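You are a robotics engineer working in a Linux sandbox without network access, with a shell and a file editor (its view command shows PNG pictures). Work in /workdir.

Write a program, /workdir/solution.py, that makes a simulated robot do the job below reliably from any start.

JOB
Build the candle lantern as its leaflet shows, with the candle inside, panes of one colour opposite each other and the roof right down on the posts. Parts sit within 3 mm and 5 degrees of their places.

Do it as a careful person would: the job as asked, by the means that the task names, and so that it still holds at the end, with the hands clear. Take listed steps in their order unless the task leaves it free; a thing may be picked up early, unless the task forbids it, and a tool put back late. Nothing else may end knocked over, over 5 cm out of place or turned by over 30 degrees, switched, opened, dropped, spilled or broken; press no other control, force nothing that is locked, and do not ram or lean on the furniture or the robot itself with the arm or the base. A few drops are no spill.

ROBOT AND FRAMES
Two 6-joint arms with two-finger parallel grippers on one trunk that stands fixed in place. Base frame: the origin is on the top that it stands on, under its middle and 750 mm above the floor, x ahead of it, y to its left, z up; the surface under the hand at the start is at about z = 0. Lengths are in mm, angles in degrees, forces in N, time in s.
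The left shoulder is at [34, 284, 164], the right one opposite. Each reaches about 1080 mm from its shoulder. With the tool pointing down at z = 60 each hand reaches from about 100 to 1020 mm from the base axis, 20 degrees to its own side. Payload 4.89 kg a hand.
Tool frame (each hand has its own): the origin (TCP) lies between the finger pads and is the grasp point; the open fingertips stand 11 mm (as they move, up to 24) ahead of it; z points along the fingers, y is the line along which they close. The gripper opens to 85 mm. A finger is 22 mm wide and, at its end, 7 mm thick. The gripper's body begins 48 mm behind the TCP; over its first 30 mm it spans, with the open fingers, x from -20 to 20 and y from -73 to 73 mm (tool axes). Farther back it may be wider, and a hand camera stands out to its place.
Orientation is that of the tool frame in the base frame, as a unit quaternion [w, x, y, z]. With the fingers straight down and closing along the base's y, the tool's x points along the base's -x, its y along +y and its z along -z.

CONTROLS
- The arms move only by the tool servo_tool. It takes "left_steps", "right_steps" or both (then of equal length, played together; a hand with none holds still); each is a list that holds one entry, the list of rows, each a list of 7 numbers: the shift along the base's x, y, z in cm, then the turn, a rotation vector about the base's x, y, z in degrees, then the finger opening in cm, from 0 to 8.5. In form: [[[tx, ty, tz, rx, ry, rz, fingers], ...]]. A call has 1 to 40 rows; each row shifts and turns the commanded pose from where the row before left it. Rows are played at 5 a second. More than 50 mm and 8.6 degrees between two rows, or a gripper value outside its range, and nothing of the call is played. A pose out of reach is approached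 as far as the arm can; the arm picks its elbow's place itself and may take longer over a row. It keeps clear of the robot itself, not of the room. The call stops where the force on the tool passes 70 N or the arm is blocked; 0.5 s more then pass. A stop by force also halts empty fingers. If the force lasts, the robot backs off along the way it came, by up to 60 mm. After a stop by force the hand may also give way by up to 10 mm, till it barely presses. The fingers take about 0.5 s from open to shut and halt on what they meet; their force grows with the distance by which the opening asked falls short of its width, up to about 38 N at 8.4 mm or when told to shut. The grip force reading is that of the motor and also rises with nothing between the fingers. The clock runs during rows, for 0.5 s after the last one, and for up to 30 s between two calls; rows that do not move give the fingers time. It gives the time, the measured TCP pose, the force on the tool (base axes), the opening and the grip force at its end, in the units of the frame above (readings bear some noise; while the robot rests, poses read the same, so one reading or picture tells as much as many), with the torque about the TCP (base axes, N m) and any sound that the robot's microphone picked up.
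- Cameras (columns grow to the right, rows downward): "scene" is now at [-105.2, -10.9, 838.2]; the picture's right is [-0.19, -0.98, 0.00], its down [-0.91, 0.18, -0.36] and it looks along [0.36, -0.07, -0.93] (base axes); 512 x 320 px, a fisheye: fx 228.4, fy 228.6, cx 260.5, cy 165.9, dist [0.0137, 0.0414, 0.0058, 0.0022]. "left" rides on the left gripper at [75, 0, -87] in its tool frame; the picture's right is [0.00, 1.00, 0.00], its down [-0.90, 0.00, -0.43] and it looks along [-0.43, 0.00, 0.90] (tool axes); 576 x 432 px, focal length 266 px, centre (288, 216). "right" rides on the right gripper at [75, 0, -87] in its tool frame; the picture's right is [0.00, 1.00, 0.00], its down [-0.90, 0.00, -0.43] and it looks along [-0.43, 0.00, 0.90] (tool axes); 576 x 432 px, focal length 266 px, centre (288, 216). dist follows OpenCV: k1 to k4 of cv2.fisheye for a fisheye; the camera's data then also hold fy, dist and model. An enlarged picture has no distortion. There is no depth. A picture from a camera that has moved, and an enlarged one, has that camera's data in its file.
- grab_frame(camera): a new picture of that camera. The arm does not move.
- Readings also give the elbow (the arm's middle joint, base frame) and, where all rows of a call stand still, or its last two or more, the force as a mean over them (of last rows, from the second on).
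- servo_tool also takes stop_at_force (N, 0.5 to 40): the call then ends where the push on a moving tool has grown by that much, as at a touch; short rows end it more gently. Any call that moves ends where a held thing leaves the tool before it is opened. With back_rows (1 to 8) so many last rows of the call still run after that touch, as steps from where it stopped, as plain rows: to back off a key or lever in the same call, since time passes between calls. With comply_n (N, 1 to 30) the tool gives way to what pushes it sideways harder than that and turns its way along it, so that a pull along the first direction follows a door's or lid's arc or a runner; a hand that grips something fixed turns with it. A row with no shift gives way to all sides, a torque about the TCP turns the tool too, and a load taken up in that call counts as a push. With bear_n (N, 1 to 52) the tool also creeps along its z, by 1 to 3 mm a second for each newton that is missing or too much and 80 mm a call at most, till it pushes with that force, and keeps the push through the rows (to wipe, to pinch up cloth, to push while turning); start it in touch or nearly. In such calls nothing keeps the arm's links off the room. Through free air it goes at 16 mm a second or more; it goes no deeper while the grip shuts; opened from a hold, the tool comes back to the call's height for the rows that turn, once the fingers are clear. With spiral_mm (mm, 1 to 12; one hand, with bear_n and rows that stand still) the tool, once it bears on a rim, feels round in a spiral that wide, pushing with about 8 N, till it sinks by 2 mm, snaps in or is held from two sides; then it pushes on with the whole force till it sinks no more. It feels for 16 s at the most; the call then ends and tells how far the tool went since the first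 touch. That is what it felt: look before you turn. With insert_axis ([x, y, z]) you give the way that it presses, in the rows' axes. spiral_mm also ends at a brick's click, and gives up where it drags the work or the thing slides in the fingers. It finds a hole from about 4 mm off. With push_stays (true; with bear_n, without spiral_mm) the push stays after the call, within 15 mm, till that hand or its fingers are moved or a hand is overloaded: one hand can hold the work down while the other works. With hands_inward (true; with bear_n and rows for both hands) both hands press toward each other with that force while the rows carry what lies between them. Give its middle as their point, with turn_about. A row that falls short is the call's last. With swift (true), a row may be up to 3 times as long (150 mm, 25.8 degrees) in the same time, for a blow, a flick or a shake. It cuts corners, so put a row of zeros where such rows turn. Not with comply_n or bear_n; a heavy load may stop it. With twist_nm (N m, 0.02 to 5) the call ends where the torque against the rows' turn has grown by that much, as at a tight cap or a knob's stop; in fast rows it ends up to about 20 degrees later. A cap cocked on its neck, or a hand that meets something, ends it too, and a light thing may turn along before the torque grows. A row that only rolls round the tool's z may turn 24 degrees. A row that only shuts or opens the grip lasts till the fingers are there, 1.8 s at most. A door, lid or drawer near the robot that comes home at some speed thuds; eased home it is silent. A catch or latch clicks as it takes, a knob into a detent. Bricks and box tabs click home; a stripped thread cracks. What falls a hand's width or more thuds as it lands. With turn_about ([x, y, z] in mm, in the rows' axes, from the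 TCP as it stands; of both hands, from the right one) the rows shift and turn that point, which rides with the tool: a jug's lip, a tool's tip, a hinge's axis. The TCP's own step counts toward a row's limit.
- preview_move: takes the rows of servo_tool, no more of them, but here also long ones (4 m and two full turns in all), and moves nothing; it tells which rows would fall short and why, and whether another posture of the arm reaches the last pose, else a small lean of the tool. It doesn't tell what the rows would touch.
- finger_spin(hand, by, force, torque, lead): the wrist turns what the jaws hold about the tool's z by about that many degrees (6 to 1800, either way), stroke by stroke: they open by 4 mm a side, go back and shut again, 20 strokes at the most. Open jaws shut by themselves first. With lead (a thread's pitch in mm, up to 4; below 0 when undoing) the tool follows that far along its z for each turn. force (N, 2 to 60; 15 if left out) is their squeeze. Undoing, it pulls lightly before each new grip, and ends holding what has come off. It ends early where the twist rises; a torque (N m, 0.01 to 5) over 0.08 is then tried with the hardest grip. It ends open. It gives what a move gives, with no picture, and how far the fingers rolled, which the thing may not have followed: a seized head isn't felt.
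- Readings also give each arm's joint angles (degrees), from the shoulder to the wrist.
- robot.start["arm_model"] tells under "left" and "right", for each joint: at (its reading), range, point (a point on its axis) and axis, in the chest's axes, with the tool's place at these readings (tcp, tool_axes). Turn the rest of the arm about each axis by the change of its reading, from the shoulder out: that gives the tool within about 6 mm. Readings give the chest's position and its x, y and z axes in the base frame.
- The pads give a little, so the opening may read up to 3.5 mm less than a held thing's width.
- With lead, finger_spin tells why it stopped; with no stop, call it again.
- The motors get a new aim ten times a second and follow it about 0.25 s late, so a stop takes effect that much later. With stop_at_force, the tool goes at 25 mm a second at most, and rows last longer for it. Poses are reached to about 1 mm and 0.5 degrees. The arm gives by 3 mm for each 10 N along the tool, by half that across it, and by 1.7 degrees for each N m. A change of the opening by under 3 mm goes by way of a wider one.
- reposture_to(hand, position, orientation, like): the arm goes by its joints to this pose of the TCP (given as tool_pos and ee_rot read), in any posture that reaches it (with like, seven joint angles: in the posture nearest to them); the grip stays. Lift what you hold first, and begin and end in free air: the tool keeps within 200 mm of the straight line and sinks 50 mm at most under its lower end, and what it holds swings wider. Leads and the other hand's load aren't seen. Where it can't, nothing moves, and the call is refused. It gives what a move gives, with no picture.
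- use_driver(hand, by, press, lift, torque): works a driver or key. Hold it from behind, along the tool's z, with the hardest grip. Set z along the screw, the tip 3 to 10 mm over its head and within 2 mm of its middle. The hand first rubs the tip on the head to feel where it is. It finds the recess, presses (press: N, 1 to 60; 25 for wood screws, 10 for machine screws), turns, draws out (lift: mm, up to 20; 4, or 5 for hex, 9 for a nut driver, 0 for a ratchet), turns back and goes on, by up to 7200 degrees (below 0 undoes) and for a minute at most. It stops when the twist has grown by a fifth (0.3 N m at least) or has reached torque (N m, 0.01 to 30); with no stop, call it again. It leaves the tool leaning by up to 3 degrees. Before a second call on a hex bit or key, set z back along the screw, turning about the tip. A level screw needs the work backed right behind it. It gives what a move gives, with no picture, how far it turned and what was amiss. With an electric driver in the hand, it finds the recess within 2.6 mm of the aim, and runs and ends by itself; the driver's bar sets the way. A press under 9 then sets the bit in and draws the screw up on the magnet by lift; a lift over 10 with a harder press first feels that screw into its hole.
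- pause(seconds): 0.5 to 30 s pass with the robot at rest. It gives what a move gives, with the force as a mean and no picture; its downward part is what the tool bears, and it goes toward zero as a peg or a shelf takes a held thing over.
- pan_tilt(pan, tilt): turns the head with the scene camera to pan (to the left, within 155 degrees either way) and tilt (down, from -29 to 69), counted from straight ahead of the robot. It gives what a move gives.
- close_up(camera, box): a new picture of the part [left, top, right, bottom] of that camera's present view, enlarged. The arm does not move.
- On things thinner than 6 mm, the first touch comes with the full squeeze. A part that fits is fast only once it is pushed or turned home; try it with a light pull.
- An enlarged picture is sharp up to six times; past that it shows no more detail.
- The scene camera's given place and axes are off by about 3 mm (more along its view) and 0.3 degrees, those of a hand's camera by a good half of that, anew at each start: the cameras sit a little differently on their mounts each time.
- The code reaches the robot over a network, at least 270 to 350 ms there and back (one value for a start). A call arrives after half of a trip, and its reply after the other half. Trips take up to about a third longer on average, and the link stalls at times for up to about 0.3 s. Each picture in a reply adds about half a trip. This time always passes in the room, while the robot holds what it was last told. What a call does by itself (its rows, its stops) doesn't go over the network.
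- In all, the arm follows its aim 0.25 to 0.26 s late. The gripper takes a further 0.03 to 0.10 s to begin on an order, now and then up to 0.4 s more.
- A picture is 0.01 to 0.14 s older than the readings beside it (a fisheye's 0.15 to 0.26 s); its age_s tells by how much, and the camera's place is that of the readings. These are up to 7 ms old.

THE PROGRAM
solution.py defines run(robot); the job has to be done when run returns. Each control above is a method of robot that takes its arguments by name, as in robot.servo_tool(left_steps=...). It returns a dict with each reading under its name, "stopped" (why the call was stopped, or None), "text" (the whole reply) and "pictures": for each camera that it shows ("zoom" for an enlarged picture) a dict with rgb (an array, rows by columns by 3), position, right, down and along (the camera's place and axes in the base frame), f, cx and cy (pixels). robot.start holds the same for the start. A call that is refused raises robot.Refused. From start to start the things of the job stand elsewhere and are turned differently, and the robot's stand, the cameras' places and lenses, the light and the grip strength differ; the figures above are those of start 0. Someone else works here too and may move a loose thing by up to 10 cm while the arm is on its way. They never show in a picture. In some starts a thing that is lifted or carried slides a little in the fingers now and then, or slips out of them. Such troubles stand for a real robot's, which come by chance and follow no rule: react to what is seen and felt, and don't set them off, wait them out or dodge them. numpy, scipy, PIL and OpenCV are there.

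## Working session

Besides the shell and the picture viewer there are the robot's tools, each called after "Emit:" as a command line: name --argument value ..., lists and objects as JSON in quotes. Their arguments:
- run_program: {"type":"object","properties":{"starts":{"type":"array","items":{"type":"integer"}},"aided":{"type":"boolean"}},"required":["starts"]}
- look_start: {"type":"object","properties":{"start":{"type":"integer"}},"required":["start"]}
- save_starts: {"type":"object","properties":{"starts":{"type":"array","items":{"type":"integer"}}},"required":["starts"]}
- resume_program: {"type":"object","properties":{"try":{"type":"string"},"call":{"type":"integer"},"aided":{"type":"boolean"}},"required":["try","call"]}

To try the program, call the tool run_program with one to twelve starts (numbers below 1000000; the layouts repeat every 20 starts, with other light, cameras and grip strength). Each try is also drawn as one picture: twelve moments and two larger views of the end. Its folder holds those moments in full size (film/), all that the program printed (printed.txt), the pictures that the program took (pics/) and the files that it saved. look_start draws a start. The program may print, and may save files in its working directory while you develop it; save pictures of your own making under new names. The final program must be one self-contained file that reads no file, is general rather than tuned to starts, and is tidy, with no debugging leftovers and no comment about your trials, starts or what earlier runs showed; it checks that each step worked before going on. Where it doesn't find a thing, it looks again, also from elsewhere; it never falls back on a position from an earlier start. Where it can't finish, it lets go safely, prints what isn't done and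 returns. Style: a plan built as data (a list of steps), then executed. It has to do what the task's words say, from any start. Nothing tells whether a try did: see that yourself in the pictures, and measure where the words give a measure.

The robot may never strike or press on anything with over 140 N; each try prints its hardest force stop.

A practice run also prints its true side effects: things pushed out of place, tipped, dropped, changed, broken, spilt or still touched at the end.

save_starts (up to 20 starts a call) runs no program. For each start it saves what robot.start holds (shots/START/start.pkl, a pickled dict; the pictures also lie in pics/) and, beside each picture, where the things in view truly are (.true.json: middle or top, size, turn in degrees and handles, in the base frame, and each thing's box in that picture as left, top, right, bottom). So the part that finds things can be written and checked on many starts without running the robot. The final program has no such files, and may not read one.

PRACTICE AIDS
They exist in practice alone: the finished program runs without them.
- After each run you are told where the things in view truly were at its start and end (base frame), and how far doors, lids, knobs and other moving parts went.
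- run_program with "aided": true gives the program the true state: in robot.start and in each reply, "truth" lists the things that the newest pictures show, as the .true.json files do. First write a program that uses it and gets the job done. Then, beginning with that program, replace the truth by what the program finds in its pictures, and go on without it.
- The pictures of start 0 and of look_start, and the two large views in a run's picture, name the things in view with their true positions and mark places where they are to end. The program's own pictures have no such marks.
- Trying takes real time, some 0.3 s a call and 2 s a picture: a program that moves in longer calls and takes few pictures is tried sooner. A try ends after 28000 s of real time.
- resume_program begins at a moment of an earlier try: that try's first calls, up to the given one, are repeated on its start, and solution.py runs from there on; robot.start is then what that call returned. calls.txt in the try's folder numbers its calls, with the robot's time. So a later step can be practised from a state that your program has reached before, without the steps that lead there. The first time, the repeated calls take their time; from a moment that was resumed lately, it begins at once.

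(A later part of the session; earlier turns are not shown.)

Emit:
run_program --starts '[304,307,308,321,317,323,310,315]' --aided true

```text
start 304: the program ran to its end; ended at 696 s after 404 calls; force stops 0; side effects: none; picture: runs/054_start304/film.png
truly, at the start (base frame, mm): lantern base middle [367.0, -112.0, 14.0], turned -26.0 degrees; lantern post middle [444.0, 103.0, 69.0], turned -66.0 degrees; lantern post middle [420.0, 158.0, 69.0], turned -66.0 degrees; lantern post middle [365.0, 133.0, 69.0], turned -66.0 degrees; lantern post middle [390.0, 78.0, 69.0], turned -66.0 degrees; lantern pane middle [331.0, -300.0, 56.0], turned -96.0 degrees; lantern pane middle [379.0, -305.0, 56.0], turned -96.0 degrees; lantern pane middle [475.0, -315.0, 56.0], turned -96.0 degrees; lantern pane middle [427.0, -310.0, 56.0], turned -96.0 degrees; lantern candle middle [240.0, -192.0, 28.0], turned -146.0 degrees; lantern roof middle [231.0, 112.0, 32.0], turned -84.0 degrees; wick rod middle [419.0, 316.0, 71.0], turned 90.0 degrees; post block middle [405.0, 118.0, 14.0], turned -66.0 degrees; wick rod middle [363.0, 318.0, 71.0], turned 90.0 degrees; pane block middle [403.0, -307.0, 13.0], turned -96.0 degrees; wick rod middle [417.0, 372.0, 71.0], turned 90.0 degrees
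truly, at the end (base frame, mm): lantern base middle [367.0, -112.0, 14.0], turned -26.0 degrees; lantern post middle [385.0, -165.0, 69.0], turned -116.0 degrees; lantern post middle [313.0, -130.0, 69.0], turned -117.0 degrees; lantern post middle [348.0, -58.0, 69.0], turned -117.0 degrees; lantern post middle [420.0, -94.0, 69.0], turned -117.0 degrees; lantern pane middle [460.0, 287.0, 48.0], turned 180.0 degrees; lantern pane middle [381.0, -305.0, 56.0], turned -96.0 degrees; lantern pane middle [475.0, -315.0, 56.0], turned -96.0 degrees; lantern pane middle [427.0, -310.0, 56.0], turned -96.0 degrees; lantern candle middle [367.0, -111.0, 51.0], turned -136.0 degrees; lantern roof middle [231.0, 112.0, 32.0], turned -84.0 degrees; wick rod middle [419.0, 316.0, 71.0], turned 90.0 degrees; wick rod middle [417.0, 372.0, 71.0], turned 90.0 degrees; wick rod middle [363.0, 318.0, 71.0], turned 90.0 degrees; wick rod middle [361.0, 372.0, 71.0], turned 90.0 degrees; rod block middle [390.0, 345.0, 20.0], turned -90.0 degrees
amber pane 1 between the posts: DROP
amber pane 1 between the posts: no arm had room for it
amber pane 1 between the posts: no arm had room for it
amber pane 1 between the posts: no arm had room for it
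amber pane 1 between the posts: no arm had room for it
amber pane 1 between the posts: no arm had room for it
Giving up, as it failed 6 times. Not done: amber pane 1 between the posts; amber pane 2 between the posts; blue pane 1 between the posts; blue pane 2 between the posts; roof down on the posts
Clearing the left hand: no clear way for the left arm

start 307: the program ran to its end; ended at 864 s after 585 calls; force stops 0; side effects: none; picture: runs/054_start307/film.png
truly, at the start (base frame, mm): lantern base middle [284.0, -32.0, 14.0], turned 49.0 degrees; lantern post middle [413.0, 101.0, 69.0], turned -112.0 degrees; lantern post middle [436.0, 156.0, 69.0], turned -112.0 degrees; lantern post middle [380.0, 179.0, 69.0], turned -112.0 degrees; lantern post middle [358.0, 123.0, 69.0], turned -112.0 degrees; lantern pane middle [288.0, -209.0, 56.0], turned -125.0 degrees; lantern pane middle [328.0, -237.0, 56.0], turned -125.0 degrees; lantern pane middle [407.0, -292.0, 56.0], turned -125.0 degrees; lantern pane middle [367.0, -264.0, 56.0], turned -125.0 degrees; lantern candle middle [160.0, -69.0, 28.0], turned -28.0 degrees; lantern roof middle [143.0, 151.0, 32.0], turned -58.0 degrees; lantern leaflet middle [585.0, -56.0, 133.0], turned -92.0 degrees; pane block middle [348.0, -251.0, 13.0], turned -125.0 degrees; post block middle [397.0, 140.0, 14.0], turned -112.0 degrees; wick rod middle [369.0, 416.0, 71.0], turned 90.0 degrees; wick rod middle [313.0, 418.0, 71.0], turned 90.0 degrees
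truly, at the end (base frame, mm): lantern base middle [284.0, -32.0, 14.0], turned 49.0 degrees; lantern post middle [288.0, -88.0, 69.0], turned -131.0 degrees; lantern post middle [341.0, -28.0, 69.0], turned -131.0 degrees; lantern post middle [280.0, 25.0, 69.0], turned -131.0 degrees; lantern post middle [228.0, -36.0, 69.0], turned -131.0 degrees; lantern pane middle [311.0, -2.0, 76.0], turned -41.0 degrees; lantern pane middle [330.0, -238.0, 56.0], turned -125.0 degrees; lantern pane middle [460.0, -169.0, 2.0], turned 0.0 degrees; lantern pane middle [367.0, -264.0, 56.0], turned -125.0 degrees; lantern candle middle [285.0, -32.0, 51.0], turned -51.0 degrees; lantern roof middle [143.0, 151.0, 32.0], turned -58.0 degrees; wick rod middle [369.0, 416.0, 71.0], turned 90.0 degrees; wick rod middle [313.0, 418.0, 71.0], turned 90.0 degrees; wick rod middle [367.0, 472.0, 71.0], turned 90.0 degrees; wick rod middle [311.0, 472.0, 71.0], turned 90.0 degrees; pane block middle [348.0, -251.0, 13.0], turned -125.0 degrees
amber pane 1 between the posts: DROP
amber pane 2 between the posts: DROP
amber pane 2 between the posts: the right hand met something on its way down
amber pane 2 between the posts: the fingers missed the fallen pane
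amber pane 2 between the posts: the fingers missed the fallen pane
amber pane 2 between the posts: the fingers missed the fallen pane
amber pane 2 between the posts: the fingers missed the fallen pane
Giving up, as it failed 6 times. Not done: amber pane 2 between the posts; blue pane 1 between the posts; blue pane 2 between the posts; roof down on the posts

start 308: the program ran to its end; ended at 1258 s after 838 calls; force stops 0; side effects: none; picture: runs/054_start308/film.png
truly, at the start (base frame, mm): lantern base middle [289.0, -70.0, 14.0], turned 4.0 degrees; lantern post middle [415.0, 142.0, 69.0], turned -97.0 degrees; lantern post middle [422.0, 201.0, 69.0], turned -97.0 degrees; lantern post middle [363.0, 208.0, 69.0], turned -97.0 degrees; lantern post middle [356.0, 149.0, 69.0], turned -97.0 degrees; lantern pane middle [201.0, -330.0, 56.0], turned -63.0 degrees; lantern pane middle [243.0, -309.0, 56.0], turned -63.0 degrees; lantern pane middle [329.0, -265.0, 56.0], turned -63.0 degrees; lantern pane middle [286.0, -287.0, 56.0], turned -63.0 degrees; lantern candle middle [143.0, -149.0, 28.0], turned 76.0 degrees; lantern roof middle [182.0, 98.0, 32.0], turned -7.0 degrees; lantern leaflet middle [542.0, -173.0, 133.0], turned -76.0 degrees; post block middle [389.0, 175.0, 14.0], turned -97.0 degrees; wick rod middle [369.0, 366.0, 71.0], turned 90.0 degrees; wick rod middle [313.0, 368.0, 71.0], turned 90.0 degrees; wick rod middle [367.0, 422.0, 71.0], turned 90.0 degrees
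truly, at the end (base frame, mm): lantern base middle [289.0, -70.0, 14.0], turned 4.0 degrees; lantern post middle [332.0, -107.0, 69.0], turned -86.0 degrees; lantern post middle [252.0, -113.0, 69.0], turned -86.0 degrees; lantern post middle [246.0, -33.0, 69.0], turned -86.0 degrees; lantern post middle [326.0, -27.0, 69.0], turned -86.0 degrees; lantern pane middle [287.0, -30.0, 76.0], turned 4.0 degrees; lantern pane middle [329.0, -68.0, 76.0], turned 94.0 degrees; lantern pane middle [291.0, -110.0, 76.0], turned 4.0 degrees; lantern pane middle [277.0, 95.0, 2.0], turned -180.0 degrees; lantern candle middle [289.0, -70.0, 51.0], turned -178.0 degrees; lantern roof middle [182.0, 98.0, 32.0], turned -7.0 degrees; wick rod middle [369.0, 366.0, 71.0], turned 90.0 degrees; wick rod middle [367.0, 422.0, 71.0], turned 90.0 degrees; wick rod middle [313.0, 368.0, 71.0], turned 90.0 degrees; lantern leaflet middle [552.0, -166.0, 133.0], turned -79.0 degrees; wick rod middle [311.0, 422.0, 71.0], turned 90.0 degrees
amber pane 1 between the posts: DROP
amber pane 2 between the posts: DROP
blue pane 1 between the posts: DROP
blue pane 2 between the posts: DROP
blue pane 2 between the posts: the right arm stopped short: stopped in row 14 (right hand): the held thing left the tool; the commanded pose is now the measured one
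blue pane 2 between the posts: no arm had room for the fallen pane
blue pane 2 between the posts: no arm had room for the fallen pane
blue pane 2 between the posts: no arm had room for the fallen pane
blue pane 2 between the posts: no arm had room for the fallen pane
Giving up, as it failed 6 times. Not done: blue pane 2 between the posts; roof down on the posts

start 321: the program ran to its end; ended at 296 s after 187 calls; force stops 0; side effects: none; picture: runs/054_start321/film.png
truly, at the start (base frame, mm): lantern base middle [224.0, -156.0, 14.0], turned 69.0 degrees; lantern post middle [409.0, 89.0, 69.0], turned -99.0 degrees; lantern post middle [418.0, 148.0, 69.0], turned -99.0 degrees; lantern post middle [359.0, 157.0, 69.0], turned -99.0 degrees; lantern post middle [349.0, 98.0, 69.0], turned -99.0 degrees; lantern pane middle [236.0, -364.0, 56.0], turned -67.0 degrees; lantern pane middle [325.0, -327.0, 56.0], turned -67.0 degrees; lantern pane middle [280.0, -345.0, 56.0], turned -67.0 degrees; lantern candle middle [22.0, -205.0, 28.0], turned -174.0 degrees; lantern roof middle [244.0, 40.0, 32.0], turned -174.0 degrees; lantern leaflet middle [509.0, -206.0, 133.0], turned -81.0 degrees; post block middle [384.0, 123.0, 14.0], turned -99.0 degrees; pane block middle [258.0, -354.0, 13.0], turned -67.0 degrees; wick rod middle [319.0, 316.0, 71.0], turned 90.0 degrees
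truly, at the end (base frame, mm): lantern base middle [224.0, -156.0, 14.0], turned 69.0 degrees; lantern post middle [409.0, 89.0, 69.0], turned -99.0 degrees; lantern post middle [418.0, 148.0, 69.0], turned -99.0 degrees; lantern post middle [359.0, 157.0, 69.0], turned -99.0 degrees; lantern post middle [349.0, 98.0, 69.0], turned -99.0 degrees; lantern pane middle [192.0, -382.0, 56.0], turned -67.0 degrees; lantern pane middle [236.0, -364.0, 56.0], turned -67.0 degrees; lantern pane middle [325.0, -327.0, 56.0], turned -67.0 degrees; lantern pane middle [280.0, -345.0, 56.0], turned -67.0 degrees; lantern candle middle [21.0, -204.0, 28.0], turned 179.0 degrees; lantern roof middle [244.0, 40.0, 32.0], turned -174.0 degrees; wick rod middle [319.0, 316.0, 71.0], turned 90.0 degrees; lantern leaflet middle [509.0, -206.0, 133.0], turned -81.0 degrees; wick rod middle [317.0, 372.0, 71.0], turned 90.0 degrees; wick rod middle [263.0, 318.0, 71.0], turned 90.0 degrees; wick rod middle [261.0, 372.0, 71.0], turned 90.0 degrees
candle into the round recess: the right hand met something on its way down
candle into the round recess: the right hand met something on its way down
candle into the round recess: the right hand met something on its way down
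candle into the round recess: the right hand met something on its way down
candle into the round recess: the right hand met something on its way down
candle into the round recess: the right hand met something on its way down
Giving up, as it failed 6 times. Not done: candle into the round recess; post 1 into a corner socket; post 2 into a corner socket; post 3 into a corner socket; post 4 into a corner socket; amber pane 1 between the posts; amber pane 2 between the posts; blue pane 1 between the posts; blue pane 2 between the posts; roof down on the posts
Clearing the right hand: the right hand met something on its way down

start 317: the program ran to its end; ended at 1145 s after 765 calls; force stops 0; side effects: none; picture: runs/054_start317/film.png
truly, at the start (base frame, mm): lantern base middle [426.0, -249.0, 14.0], turned -86.0 degrees; lantern post middle [444.0, -57.0, 69.0], turned -69.0 degrees; lantern post middle [423.0, -1.0, 69.0], turned -69.0 degrees; lantern post middle [366.0, -22.0, 69.0], turned -69.0 degrees; lantern post middle [387.0, -78.0, 69.0], turned -69.0 degrees; lantern pane middle [283.0, -437.0, 56.0], turned -108.0 degrees; lantern pane middle [374.0, -466.0, 56.0], turned -108.0 degrees; lantern pane middle [329.0, -452.0, 56.0], turned -108.0 degrees; lantern candle middle [264.0, -285.0, 28.0], turned -141.0 degrees; lantern roof middle [109.0, -153.0, 32.0], turned -57.0 degrees; post block middle [405.0, -39.0, 14.0], turned -69.0 degrees; wick rod middle [419.0, 216.0, 71.0], turned 90.0 degrees; wick rod middle [363.0, 218.0, 71.0], turned 90.0 degrees; pane block middle [306.0, -444.0, 13.0], turned -108.0 degrees; lantern leaflet middle [631.0, -220.0, 133.0], turned -92.0 degrees; wick rod middle [361.0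, 272.0, 71.0], turned 90.0 degrees
truly, at the end (base frame, mm): lantern base middle [426.0, -249.0, 14.0], turned -86.0 degrees; lantern post middle [384.0, -212.0, 69.0], turned -86.0 degrees; lantern post middle [390.0, -292.0, 69.0], turned -86.0 degrees; lantern post middle [463.0, -206.0, 69.0], turned -87.0 degrees; lantern post middle [470.0, -286.0, 69.0], turned -86.0 degrees; lantern pane middle [424.0, -209.0, 76.0], turned 5.0 degrees; lantern pane middle [387.0, -252.0, 76.0], turned 94.0 degrees; lantern pane middle [430.0, -289.0, 76.0], turned -176.0 degrees; lantern pane middle [467.0, -247.0, 76.0], turned -85.0 degrees; lantern candle middle [426.0, -248.0, 51.0], turned -161.0 degrees; lantern roof middle [427.0, -249.0, 152.0], turned -86.0 degrees; lantern leaflet middle [631.0, -220.0, 133.0], turned -92.0 degrees; rod block middle [390.0, 245.0, 20.0], turned -90.0 degrees; taper rack leaflet middle [639.0, 470.0, 133.0], turned -90.0 degrees; rack base middle [390.0, 470.0, 59.0], turned -90.0 degrees; pane block middle [306.0, -444.0, 13.0], turned -107.0 degrees
amber pane 1 between the posts: the pane slid in the fingers
amber pane 1 between the posts: DROP
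amber pane 2 between the posts: DROP
blue pane 1 between the posts: DROP
blue pane 2 between the posts: DROP
The lantern is built.

start 323: the program ran to its end; ended at 1323 s after 993 calls; force stops 0; side effects: la pane0 was dropped, not set down; la pane1 was dropped, not set down; la pane2 was dropped, not set down; picture: runs/054_start323/film.png
truly, at the start (base frame, mm): lantern base middle [170.0, 19.0, 14.0], turned 77.0 degrees; lantern post middle [348.0, 179.0, 69.0], turned -85.0 degrees; lantern post middle [343.0, 239.0, 69.0], turned -85.0 degrees; lantern post middle [283.0, 234.0, 69.0], turned -85.0 degrees; lantern post middle [288.0, 174.0, 69.0], turned -85.0 degrees; lantern pane middle [171.0, -254.0, 56.0], turned -69.0 degrees; lantern pane middle [216.0, -236.0, 56.0], turned -69.0 degrees; lantern pane middle [305.0, -202.0, 56.0], turned -69.0 degrees; lantern pane middle [261.0, -219.0, 56.0], turned -69.0 degrees; lantern candle middle [51.0, -165.0, 28.0], turned 172.0 degrees; lantern roof middle [174.0, 211.0, 32.0], turned 80.0 degrees; lantern leaflet middle [463.0, -86.0, 133.0], turned -91.0 degrees; post block middle [315.0, 206.0, 14.0], turned -85.0 degrees; wick rod middle [213.0, 418.0, 71.0], turned 90.0 degrees; rod block middle [240.0, 445.0, 20.0], turned -90.0 degrees; pane block middle [238.0, -228.0, 13.0], turned -69.0 degrees
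truly, at the end (base frame, mm): lantern base middle [170.0, 19.0, 14.0], turned 77.0 degrees; lantern post middle [140.0, 67.0, 69.0], turned -103.0 degrees; lantern post middle [122.0, -11.0, 69.0], turned -103.0 degrees; lantern post middle [199.0, -29.0, 69.0], turned -103.0 degrees; lantern pane middle [131.0, 28.0, 76.0], turned -103.0 degrees; lantern pane middle [160.0, -19.0, 76.0], turned 167.0 degrees; lantern pane middle [209.0, 10.0, 76.0], turned 76.0 degrees; lantern candle middle [169.0, 19.0, 51.0], turned 152.0 degrees; lantern roof middle [170.0, 20.0, 152.0], turned -13.0 degrees; lantern leaflet middle [463.0, -86.0, 133.0], turned -91.0 degrees; post block middle [315.0, 206.0, 14.0], turned -85.0 degrees; pane block middle [238.0, -228.0, 13.0], turned -69.0 degrees
amber pane 1 between the posts: DROP
amber pane 1 between the posts: the left arm stopped short: out of reach
amber pane 1 between the posts: no clear way for the right arm
amber pane 1 between the posts: no clear way for the right arm
amber pane 1 between the posts: the fingers missed the pane
amber pane 2 between the posts: DROP
blue pane 1 between the posts: DROP
blue pane 2 between the posts: DROP
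The lantern is built.

start 310: the program ran to its end; ended at 1134 s after 744 calls; force stops 0; side effects: la pane0 was dropped, not set down; la pane2 was dropped, not set down; la pane1 was dropped, not set down; picture: runs/054_start310/film.png
truly, at the start (base frame, mm): lantern base middle [264.0, -40.0, 14.0], turned -60.0 degrees; lantern post middle [286.0, 106.0, 69.0], turned -88.0 degrees; lantern post middle [283.0, 166.0, 69.0], turned -88.0 degrees; lantern post middle [223.0, 164.0, 69.0], turned -88.0 degrees; lantern post middle [226.0, 104.0, 69.0], turned -88.0 degrees; lantern pane middle [173.0, -242.0, 56.0], turned -97.0 degrees; lantern pane middle [221.0, -248.0, 56.0], turned -97.0 degrees; lantern pane middle [316.0, -259.0, 56.0], turned -97.0 degrees; lantern pane middle [269.0, -253.0, 56.0], turned -97.0 degrees; lantern candle middle [80.0, -68.0, 28.0], turned 102.0 degrees; lantern roof middle [55.0, 129.0, 32.0], turned 166.0 degrees; lantern leaflet middle [473.0, -30.0, 133.0], turned -93.0 degrees; pane block middle [245.0, -250.0, 13.0], turned -97.0 degrees; post block middle [255.0, 135.0, 14.0], turned -88.0 degrees
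truly, at the end (base frame, mm): lantern base middle [264.0, -40.0, 14.0], turned -60.0 degrees; lantern post middle [250.0, -95.0, 69.0], turned -150.0 degrees; lantern post middle [209.0, -26.0, 69.0], turned -150.0 degrees; lantern post middle [278.0, 15.0, 69.0], turned -150.0 degrees; lantern post middle [319.0, -55.0, 69.0], turned -60.0 degrees; lantern pane middle [243.0, -6.0, 76.0], turned 30.0 degrees; lantern pane middle [343.0, 145.0, 2.0], turned -178.0 degrees; lantern pane middle [284.0, -75.0, 76.0], turned 30.0 degrees; lantern pane middle [269.0, -255.0, 56.0], turned -96.0 degrees; lantern candle middle [265.0, -40.0, 51.0], turned 169.0 degrees; lantern roof middle [55.0, 129.0, 32.0], turned 166.0 degrees; wick rod middle [269.0, 416.0, 71.0], turned 90.0 degrees; wick rod middle [267.0, 472.0, 71.0], turned 90.0 degrees; wick rod middle [213.0, 418.0, 71.0], turned 90.0 degrees; lantern leaflet middle [475.0, -30.0, 133.0], turned -93.0 degrees; wick rod middle [211.0, 472.0, 71.0], turned 90.0 degrees
amber pane 1 between the posts: DROP
amber pane 2 between the posts: DROP
blue pane 1 between the posts: DROP
blue pane 1 between the posts: the fingers missed the fallen pane
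blue pane 1 between the posts: the left arm stopped short: stopped in row 15 (left hand): the held thing left the tool; the commanded pose is now the measured one
blue pane 1 between the posts: no arm had room for the fallen pane
blue pane 1 between the posts: no arm had room for the fallen pane
blue pane 1 between the posts: no arm had room for the fallen pane
Giving up, as it failed 6 times. Not done: blue pane 1 between the posts; blue pane 2 between the posts; roof down on the posts

start 315: the program ran to its end; ended at 1141 s after 752 calls; force stops 0; side effects: none; picture: runs/054_start315/film.png
truly, at the start (base frame, mm): lantern base middle [373.0, -24.0, 14.0], turned -100.0 degrees; lantern post middle [464.0, 116.0, 69.0], turned -83.0 degrees; lantern post middle [457.0, 175.0, 69.0], turned -83.0 degrees; lantern post middle [398.0, 169.0, 69.0], turned -83.0 degrees; lantern post middle [405.0, 109.0, 69.0], turned -83.0 degrees; lantern pane middle [261.0, -257.0, 56.0], turned -88.0 degrees; lantern pane middle [309.0, -255.0, 56.0], turned -88.0 degrees; lantern pane middle [405.0, -252.0, 56.0], turned -88.0 degrees; lantern pane middle [357.0, -254.0, 56.0], turned -88.0 degrees; lantern candle middle [215.0, -26.0, 28.0], turned -67.0 degrees; lantern roof middle [189.0, 146.0, 32.0], turned 103.0 degrees; post block middle [431.0, 142.0, 14.0], turned -83.0 degrees; lantern leaflet middle [620.0, -23.0, 133.0], turned -87.0 degrees; wick rod middle [419.0, 416.0, 71.0], turned 90.0 degrees; pane block middle [333.0, -254.0, 13.0], turned -88.0 degrees; rod block middle [390.0, 445.0, 20.0], turned -90.0 degrees
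truly, at the end (base frame, mm): lantern base middle [373.0, -24.0, 14.0], turned -100.0 degrees; lantern post middle [405.0, -71.0, 69.0], turned -100.0 degrees; lantern post middle [326.0, -56.0, 69.0], turned -100.0 degrees; lantern post middle [341.0, 23.0, 69.0], turned -100.0 degrees; lantern post middle [419.0, 8.0, 69.0], turned -100.0 degrees; lantern pane middle [380.0, 16.0, 76.0], turned 169.0 degrees; lantern pane middle [333.0, -17.0, 76.0], turned -101.0 degrees; lantern pane middle [365.0, -63.0, 76.0], turned 169.0 degrees; lantern pane middle [412.0, -32.0, 76.0], turned 79.0 degrees; lantern candle middle [372.0, -24.0, 51.0], turned -66.0 degrees; lantern roof middle [373.0, -24.0, 152.0], turned 79.0 degrees; pane block middle [333.0, -255.0, 13.0], turned -88.0 degrees; post block middle [431.0, 143.0, 14.0], turned -84.0 degrees; rod block middle [390.0, 445.0, 20.0], turned -90.0 degrees; lantern leaflet middle [620.0, -23.0, 133.0], turned -87.0 degrees
amber pane 1 between the posts: DROP
amber pane 2 between the posts: DROP
blue pane 1 between the posts: DROP
blue pane 2 between the posts: DROP
The lantern is built.
```

```bash
cd /workdir; ls; cat mk.sh; cat fn.sh; wc -l src/*
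```

```text
aided.py
aided2.py
an.py
dbg.py
dev.py
ed.py
exp1.py
exp2.py
exp3.py
explore_lib.py
fallen_dev.py
final.py
fn.sh
lay.pkl
layouts.txt
lm.py
logs.py
mk.sh
mont.py
mounts.pkl
pics
runs
sheet.py
shots
solution.py
solution_050.keep
src
src_050
start0
survey_dev.py
t1.py
t10.py
t11.py
t12.py
t13.py
t14.py
t15.py
t16.py
t17.py
t18.py
t19.py
t2.py
t20.py
t21.py
t22.py
t23.py
t24.py
t25.py
t26.py
t27.py
t28.py
t29.py
t3.py
t30.py
t31.py
t32.py
t33.py
t34.py
t35.py
t36.py
t37.py
t38.py
t39.py
t4.py
t40.py
t41.py
t42.py
t43.py
t44.py
t45.py
t46.py
t47.py
t48.py
t49.py
t5.py
t50.py
t51.py
t52.py
t53.py
t54.py
t55.py
t6.py
t60.py
t61.py
t62.py
t63.py
t64.py
t65.py
t66.py
t67.py
t68.py
t7.py
t8.py
t9.py
transfer_dev.py
x_all.py
x_cock.py
x_drop.py
x_fall.py
x_lost.py
x_rim.py
x_rim2.py
x_roof.py
x_short.py
#!/bin/bash
cd /workdir
python3 -c "
import glob
open('final.py','w').write('\n\n\n'.join(open(f).read().strip('\n') for f in sorted(glob.glob('src/*.py')))+'\n')"
if [ "$1" = final ]; then cp final.py solution.py; else cat final.py dbg.py $1 > solution.py; fi
python3 -c "exec(open('solution.py').read())" && wc final.py
for d in runs/$1*; do echo "== $d"; grep -E "BEST|seek|picked|passed|PRINT|STOPPED|JAM|Error|confirm  pane" $d/notes.txt | sed 's/ between the posts//; s/ t=[0-9]*//; s/ moved None None//' | cut -c1-${2:-150}; done
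   99 src/a_geom.py
  138 src/b_kit.py
  214 src/c_edges.py
  144 src/d_arm.py
  243 src/e_room.py
  171 src/f_chart.py
  206 src/g_eyes.py
  380 src/h_work.py
   29 src/i_plan.py
 1624 total
```

```bash
cd /workdir; bash fn.sh 054_start321 | head -60; diff -r src src_050 | head -50
```

```text
== runs/054_start321
[13] PRINT candle into the round recess: the right hand met something on its way down
[17] PRINT candle into the round recess: the right hand met something on its way down
[21] PRINT candle into the round recess: the right hand met something on its way down
[25] PRINT candle into the round recess: the right hand met something on its way down
[29] PRINT candle into the round recess: the right hand met something on its way down
[33] PRINT candle into the round recess: the right hand met something on its way down
[33] PRINT Giving up, as it failed 6 times. Not done: candle into the round recess; post 1 into a corner socket; post 2 into a corner socket; post 3 i
[34] PRINT Clearing the right hand: the right hand met something on its way down
diff -r src/a_geom.py src_050/a_geom.py
5,6c5
< and looked at again. After any trouble the table is surveyed anew and the step is repeated. A pane that has fallen
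< is lifted by its edges and passed to the other hand.
---
> and looked at again. After any trouble the table is surveyed anew and the step is repeated.
11c10
< from dataclasses import dataclass, field, replace
---
> from dataclasses import dataclass, field
diff -r src/b_kit.py src_050/b_kit.py
83,84d82
< FALLEN_PANE = replace(PANE, name="fallen pane", width=70, opening=81, depth=10)     # it is held by its edges
< END_OVER_END = Pose(PANE.size[2] * Z, turn(180 * X))
100,106d97
<     last_seen: object = None    # where its middle was when it got lost
< 
<     def hold_in(self, arm, place):
<         self.on, self.place, self.taken = arm, place, place.p[2]
< 
<     def lose(self):
<         self.last_seen, self.on, self.place = self.middle, None, None
diff -r src/c_edges.py src_050/c_edges.py
178,200d177
< def fit_freely(views, others, subject):
<     """Draws a thing's outline to the nearest edges in all the views, by any shift and turn."""
<     start, pivot, x = subject.pose, Pose(subject.middle), np.zeros(6)
< 
<     def pose_at(x):
<         return pivot.nudged(8 * x) * pivot.inverse() * start
< 
<     def misses(x):
<         pose = pose_at(x)
<         return np.concatenate([x] + [edges.misses(pose) * edges.weights for edges in outlines])
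< 
<     for reach in (10, 7, 4, 3, 2):
<         subject = replace(subject, place=pose_at(x), on=None)
<         outlines = [Edges(view, others + [subject], subject) for view in views]
<         outlines = [edges for edges in outlines if len(edges.points)]
<         for edges in outlines:
<             edges.match(subject.pose, reach)
<         x = least_squares(misses, x, loss="cauchy", f_scale=reach / 3, xtol=1e-3).x
<     strengths = np.concatenate([np.zeros(4)] + [edges.strengths * (np.abs(edges.misses(pose_at(x))) < 1.5)
<                                                 for edges in outlines])
<     return Fit(pose_at(x), np.mean(strengths > 0.5))
< 
< 
diff -r src/d_arm.py src_050/d_arm.py
6c6
< LINKS = [(3, 66), (3, 60), (10, 50), (4, 60), (10, 42), (4, 42), (4, 42), (5, 42)]
```

```bash
cd /workdir; cat src/a_geom.py src/b_kit.py src/d_arm.py
```

```text
"""Builds the candle lantern as its leaflet shows: candle, four posts, amber panes, blue panes, roof.

The kit is found in the cameras' pictures, roughly by its colours and then exactly by its outlines. For each step
of PLAN an arm, a hold and a clear way are chosen. The part is taken, looked at in the fingers, felt into its seat
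and looked at again. After any trouble the table is surveyed anew and the step is repeated. A pane that has fallen
is lifted by its edges and passed to the other hand.
"""
import heapq
import itertools
from contextlib import contextmanager
from dataclasses import dataclass, field, replace
from functools import cache

import cv2
import numpy as np
from scipy.optimize import least_squares
from scipy.spatial import ConvexHull
from scipy.spatial.transform import Rotation

# ---------------------------------------------------------------- frames (mm, degrees)

X, Y, Z = np.eye(3)
DOWN = np.diag([-1.0, 1.0, -1.0])


class Trouble(Exception):
    """A step did not go as it should; it may be tried again."""


def turn(vector):
    """Rotation matrix of a rotation vector."""
    return cv2.Rodrigues(np.radians(np.array(vector, float)))[0]


def turn_vector(matrix):
    return Rotation.from_matrix(matrix).as_rotvec(degrees=True)


def wrap(angle, period=360.0):
    return (angle + period / 2) % period - period / 2


def length(vector):
    return np.linalg.norm(vector, axis=-1)


def unit(vector):
    return vector / np.maximum(length(vector), 1e-9)[..., None]


class Pose:
    """A place p and axes R (as columns)."""

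    def __init__(self, p=(0, 0, 0), R=np.eye(3)):
        self.p, self.R = np.array(p, float), np.array(R, float)

    def __call__(self, points):
        return np.asarray(points, float) @ self.R.T + self.p

    def __mul__(self, other):
        return Pose(self(other.p), self.R @ other.R)

    def inverse(self):
        back = np.linalg.inv(self.R)
        return Pose(-back @ self.p, back)

    def shifted(self, by):
        return Pose(self.p + by, self.R)

    def at_height(self, z):
        return Pose([self.p[0], self.p[1], z], self.R)

    def nudged(self, step):
        """The pose after a shift and a turn (six numbers) in its own axes."""
        return self * Pose(step[:3], turn(step[3:]))

    @property
    def yaw(self):
        return np.degrees(np.arctan2(self.R[1, 0] - self.R[0, 1], self.R[0, 0] + self.R[1, 1]))


def upright(x, y, z=0.0, yaw=0.0):
    return Pose([x, y, z], turn(Z * yaw))


def angle_between(a, b):
    return np.degrees(np.arccos(np.clip(((a.R * b.R).sum() - 1) / 2, -1, 1)))


def hand_pose(p, yaw, lean=0.0, roll=0.0):
    """Fingers down, turned by yaw, then leaning about the closing line (camera up if positive)."""
    return Pose(p, turn(Z * yaw) @ turn(Y * lean) @ turn(X * roll) @ DOWN)


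def hand_angles(pose):
    """Yaw, lean and roll."""
    R = pose.R @ DOWN
    return np.degrees([np.arctan2(R[1, 0], R[0, 0]), np.arcsin(np.clip(-R[2, 0], -1, 1)), np.arctan2(R[2, 1], R[2, 2])])

# ---------------------------------------------------------------- the kit

QUARTERS = [upright(0, 0, 0, yaw) for yaw in (0, 90, 180, 270)]
BLOCK_SOCKETS = [quarter * upright(30, 30, 9) for quarter in QUARTERS]
RACK_SLOTS = [upright(0, y, 8) for y in (-72, -24, 24, 72)]
RECESS = upright(0, 0, 23)
BASE_SOCKETS = [quarter * upright(40, 40, 9) for quarter in QUARTERS]
GROOVES = [quarter * upright(0, 40, 28) for quarter in QUARTERS]
POST_TOPS = upright(0, 0, 120)


def rectangle(long, wide, z, at=(0, 0)):
    return [(at[0] + i * long / 2, at[1] + j * wide / 2, z) for i, j in ((1, 1), (-1, 1), (-1, -1), (1, -1))]


def circle(diameter, z):
    return [(diameter / 2 * np.cos(a), diameter / 2 * np.sin(a), z) for a in np.radians(range(0, 360, 15))]


class Solid:
    """A convex piece of one stuff, given by rings of corners."""

    def __init__(self, stuff, *rings):
        self.stuff, self.corners = stuff, np.vstack(rings).astype(float)
        self.planes = np.unique(ConvexHull(self.corners).equations.round(4), axis=0)


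def box(stuff, long, wide, low, high, at=(0, 0)):
    return Solid(stuff, rectangle(long, wide, low, at), rectangle(long, wide, high, at))


@dataclass(eq=False)
class Kind:
    """A sort of thing. Its origin is the middle of its foot."""
    name: str
    size: tuple
    symmetry: int               # it looks the same after a turn by this angle
    solids: list = ()
    signs: dict = None          # for each tint, points of it that show the tint ("no ..." for those that don't)
    grip_height: float = 0      # of the grasp point above the foot
    width: float = 0            # between the fingers
    opening: float = 0          # of the fingers round it
    depth: float = 0            # how far a part travels inside its seat in the lantern, or in this holder
    rises: tuple = (0,)         # by how much higher it may be gripped
    most_lean: int = 32         # of the hand that grips it
    press: float = 14           # N, with which it is tried at its seat's rim
    swing: float = 0            # by how much it may swing between the pads when its foot meets something

    def balls(self):
        """Rows of x, y, z and radius, in its own axes, that about fill it."""
        size = np.array(self.size, float)
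        radius = max(10, size.min() / 2)
        lines = [np.linspace(-half, half, 1 + int(np.ceil(half / radius)))
                 for half in np.maximum(size / 2 - radius * 0.7, 0)]
        return np.array([[x, y, z + size[2] / 2, radius] for x, y, z in itertools.product(*lines)])


def border(long, wide, z):
    """Points along the sides of a rectangle."""
    return [(i * long / 2, j * wide / 2, z) for k in (-0.7, 0, 0.7) for i, j in ((k, 1), (k, -1), (1, k), (-1, k))]


BASE = Kind("base", (116, 116, 28), 90,
            [box("slate", 116, 116, 0, 27.4)] + [box("hole", 13.8, 13.8, 27.4, 27.5, seat.p) for seat in BASE_SOCKETS],
            {"slate": border(104, 104, 28), "no slate": border(140, 140, 28), "spot": rectangle(80, 80, 28)})
BLOCK = Kind("post block", (104, 104, 28), 90,
             [box("wood", 104.5, 104.5, 0, 28)] + [box("hole", 13.8, 13.8, 28, 28.1, seat.p) for seat in BLOCK_SOCKETS],
             {"wood": border(92, 92, 28), "no wood": border(128, 128, 28)}, depth=19)
RACK = Kind("pane rack", (92, 192, 26), 180,
            [box("wood", 92.5, 193, 0, 26.2)] + [box("hole", 72, 4.4, 26.2, 26.3, seat.p) for seat in RACK_SLOTS],
            {"wood": border(80, 180, 28) + border(80, 90, 28), "no wood": border(116, 216, 28)}, depth=18)
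CANDLE = Kind("candle", (40, 40, 55), 30,
              [Solid("wax", circle(37, 0), circle(40, 1.5), circle(40, 54.5), circle(39, 55))],
              {"wax": circle(28, 55)[::3], "no wax": circle(60, 55)[::3]},
              grip_height=38, width=40, opening=62, depth=5, most_lean=48)
POST = Kind("post", (18, 18, 119), 90,
            [Solid("dark", rectangle(11.8, 11.8, 0), rectangle(12.5, 12.5, 19)), box("dark", 8, 8, 19, 119)]
            + [Solid("dark", *(rectangle(side, side, z, quarter([5.5, 5.5, 0])) for side, z in
                               ((7, 19), (7, 115), (4, 119)))) for quarter in QUARTERS],
            {"dark": [(0, 0, 46), (0, 0, 101)]}, grip_height=100, width=18, opening=36, depth=19, press=10, swing=5)
PANE = Kind("pane", (70, 3, 96), 180, [box("glass", 70, 3, 0, 96)], {},
            grip_height=84, width=3, opening=20, depth=100, rises=(0, 15), press=8)
FALLEN_PANE = replace(PANE, name="fallen pane", width=70, opening=81, depth=10)     # it is held by its edges
END_OVER_END = Pose(PANE.size[2] * Z, turn(180 * X))
ROOF = Kind("roof", (107, 107, 64), 90,
            [Solid("copper", rectangle(106.5, 106.5, 0), rectangle(106.5, 106.5, 11), rectangle(30, 30, 40)),
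             box("copper", 26, 26, 40, 64)],
            {"copper": border(90, 90, 14) + rectangle(50, 50, 28), "no copper": border(128, 128, 14)},
            grip_height=65, width=26, opening=50, depth=8)


@dataclass(eq=False)
class Thing:
    kind: Kind
    place: Pose = None          # in the axes of what carries it; None until it is found
    on: object = None           # another thing or an arm; None for the table
    colour: str = ""
    taken: float = 0            # how far along the fingers its foot was when they shut
    chances: dict = field(default_factory=dict)     # that it is in this holder and seat, should it get lost
    last_seen: object = None    # where its middle was when it got lost

    def hold_in(self, arm, place):
        self.on, self.place, self.taken = arm, place, place.p[2]

    def lose(self):
        self.last_seen, self.on, self.place = self.middle, None, None

    @property
    def found(self):
        return self.place is not None and getattr(self.on, "found", True)

    @property
    def pose(self):
        return self.on.pose * self.place if self.on else self.place

    @pose.setter
    def pose(self, pose):
        self.place = self.on.pose.inverse() * pose if self.on else pose

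    @property
    def slide(self):
        return self.place.p[2] - self.taken

    @property
    def middle(self):
        return self.pose(Z * self.kind.size[2] / 2)

    @property
    def corners(self):
        long, wide, high = self.kind.size
        return self.pose(rectangle(long, wide, 0) + rectangle(long, wide, high))

    def distance(self, points):
        """From the box round the thing."""
        beyond = np.abs((points - self.middle) @ self.pose.R) - np.array(self.kind.size) / 2
        return length(np.maximum(beyond, 0)) + np.minimum(beyond.max(-1), 0)



# ---------------------------------------------------------------- the arms

UPPER_ARM, FOREARM, WRIST_OFFSET, WRIST_LINK, HAND_LENGTH = 425, 392, 134, 100, 242
# Balls along each link (count, radius): column, shoulder, upper arm, elbow, forearm, three wrist links.
LINKS = [(3, 66), (3, 60), (10, 50), (4, 60), (10, 42), (4, 42), (4, 42), (5, 42)]
LINK_OF_BALL = np.repeat(np.arange(len(LINKS)), [count for count, _ in LINKS])
SHOULDER, UPPER, FORE, WRIST, HAND = 1, 2, 4, 6, 8


def hand_balls(opening):
    """Rows of x, y, z and radius in the tool's axes: fingers, body and camera."""
    half, tip = opening / 2, fingertip(opening)
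    finger = [(x, half + 4 + k, tip - 5 - 14 * k, 5 + k) for k in range(3) for x in (-6, 6)]
    finger += [(0, half + 18, tip - 48, 13), (0, half / 2 + 40, -55, 15), (0, 48, -76, 19), (0, 18, -72, 24)]
    mirrored = [(x, -y, z, radius) for x, y, z, radius in finger]
    return np.array(finger + mirrored + [(80, 0, -98, 30), (48, 0, -108, 24)], float)


def in_reach(robot, paths):
    """Whether the robot itself finds that its arms can take these poses, one after the other."""
    rows = {f"{arm.name}_steps": [arm.rows(poses)] for arm, poses in paths.items()}
    try:
        return "every row is in reach" in robot.preview_move(**rows)["text"]
    except robot.Refused:
        return False


class Arm:
    """One arm: its readings, where its links are for a pose of the tool, and its moves."""

    def __init__(self, robot, name):
        self.robot, self.name = robot, name
        self.side = 1 if name == "left" else -1
        self.foot = np.add(robot.start["chest position"], robot.start["arm_model"][name]["point"][0])
        self.read(robot.start)
        self.aim, self.opening = self.pose, WIDE_OPEN
        self.mount, self.calibrated, self.in_doubt = CAMERA_MOUNT, False, False

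    def read(self, reply):
        w, *xyz = reply[f"{self.name}_ee_rot"]
        self.pose = Pose(reply[f"{self.name}_tool_pos"], Rotation.from_quat([*xyz, w]).as_matrix())
        self.width = reply[f"{self.name}_grip_width"]

    def bearing(self, wrist):
        """Heading (radians) and reach of the arm with its wrist at this offset from the foot."""
        reach = np.sqrt(np.maximum(wrist[..., 0] ** 2 + wrist[..., 1] ** 2 - WRIST_OFFSET ** 2, 1))
        return np.arctan2(wrist[..., 1], wrist[..., 0]) + self.side * np.arctan2(WRIST_OFFSET, reach), reach

    def balls(self, poses, carried):
        """Centres (pose, ball, 3), radii and links of balls that cover the arm, and which poses it can take."""
        p, R = np.array([pose.p for pose in poses]), np.array([pose.R for pose in poses])
        along = R[:, :, 2]
        wrist = p - HAND_LENGTH * along - self.foot
        heading, reach = self.bearing(wrist)
        ahead = np.stack([np.cos(heading), np.sin(heading), 0 * heading], -1)
        inward = -self.side * np.cross(Z, ahead)
        link = unit(np.cross(along, np.cross(Z, ahead)))
        end = wrist - WRIST_LINK * link - WRIST_OFFSET * inward
        span = length(end)
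        pitch = np.arctan2(end[:, 2], (end * ahead).sum(-1)) + np.arccos(
            np.clip((UPPER_ARM ** 2 + span ** 2 - FOREARM ** 2) / (2 * UPPER_ARM * span), -1, 1))
        elbow = UPPER_ARM * (np.cos(pitch)[:, None] * ahead + np.sin(pitch)[:, None] * Z)
        possible = ((reach > 50) & (span > 130) & (span < 800) & (np.abs(heading) < 2.8)
                    & ((R[:, :, 0] * link).sum(-1) < 0.96) & (np.abs((along * inward).sum(-1)) < 0.9))
        ends = [(0 * end - 100 * Z, 0 * end + 15 * Z), (60 * inward, 150 * inward),
                (138 * inward - elbow * 0.05, 138 * inward + elbow), (elbow + 147 * inward, elbow + 15 * inward),
                (elbow + 7 * inward, end + 7 * inward), (end + 7 * inward, end + WRIST_OFFSET * inward),
                (wrist - 115 * link, wrist + 10 * link), (wrist - 15 * along, wrist + 135 * along)]
        links = [self.foot + np.linspace(a, b, count, axis=1) for (a, b), (count, _) in zip(ends, LINKS)]
        centres = np.concatenate(links + [p[:, None] + carried[:, :3] @ R.transpose(0, 2, 1)], 1)
        radii = np.append([LINKS[k][1] for k in LINK_OF_BALL], carried[:, 3])
        return centres, radii, np.append(LINK_OF_BALL, [HAND] * len(carried)), possible

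    def stance(self, pose):
        """Heading, reach, height, and the hand's yaw (from the heading), lean and roll."""
        heading, reach = self.bearing(pose(-HAND_LENGTH * Z) - self.foot)
        yaw, lean, roll = hand_angles(pose)
        return np.array([np.degrees(heading), reach, pose.p[2], wrap(yaw - np.degrees(heading)), lean, roll])

    def pose_in(self, stance):
        heading, reach, height, yaw, lean, roll = stance
        wrist = upright(*self.foot, heading)([reach, -self.side * WRIST_OFFSET, 0])
        pose = hand_pose(wrist, heading + yaw, lean, roll)
        return Pose(pose(HAND_LENGTH * Z), pose.R).at_height(height)

    def path(self, start, way, step=40.0, swing=7.5):
        """Poses through the way: straight over short stretches, else swinging round the foot."""
        poses = []
        for goal in way:
            first, last = self.stance(start), self.stance(goal)
            straight = length((goal.p - start.p)[:2]) < 80

            def between(share):
                pose = self.pose_in(first + share * (last - first))
                return Pose(start.p + share * (goal.p - start.p), pose.R) if straight else pose

            samples = [between(share) for share in np.linspace(0, 1, 7)]
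            need = max(max(length(b.p - a.p) / step, angle_between(a, b) / swing)
                       for a, b in zip(samples, samples[1:]))
            count = max(1, int(np.ceil(6 * need)))
            poses += [between(k / count) for k in range(1, count)] + [goal]
            start = goal
        return poses

    def rows(self, poses):
        return [[float(value) for value in (*(b.p - a.p) / 10, *turn_vector(b.R @ a.R.T), self.opening / 10)]
                for a, b in zip([self.aim] + poses, poses)]

    def reaches(self, way):
        return in_reach(self.robot, {self: self.path(self.aim, way, 80, 15)})

    def move(self, *way, step=40.0, rest=0, touch=None):
        """Goes the way. With touch (N) it tells whether it got through; any other stop is trouble."""
        poses = self.path(self.aim, way, step)
        poses += [poses[-1] if poses else self.aim] * rest
        options = {"stop_at_force": touch} if touch else {}
        for first in range(0, len(poses), 40):
            stretch = poses[first:first + 40]
            reply = self.robot.servo_tool(**{f"{self.name}_steps": [self.rows(stretch)]}, **options)
            self.read(reply)
            if touch and "as much as was asked" in (reply["stopped"] or ""):
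                played = self.path(self.aim, stretch, 0.5)
                self.aim = min(played, key=lambda pose: length(pose.p - self.pose.p))
                return False
            self.aim = stretch[-1]
            if reply["stopped"] or length(self.pose.p - self.aim.p) > 15:
                self.aim = self.pose
                raise Trouble(f"the {self.name} arm stopped short: {reply['stopped'] or 'out of reach'}")
        return True

    def settle(self, goal, step=40.0):
        """Goes to the goal and makes up for what the readings still lack."""
        self.move(goal, step=step, rest=3)
        for _ in range(2):
            if (length((self.pose([0 * Z, 90 * Z]) - goal([0 * Z, 90 * Z])) / [0.6, 0.6, 1.2]) < 1).all():
                break
            self.aim = self.pose
            self.move(goal, rest=2)

    def set_fingers(self, opening):
        self.opening = opening
        self.move(rest=3)
```

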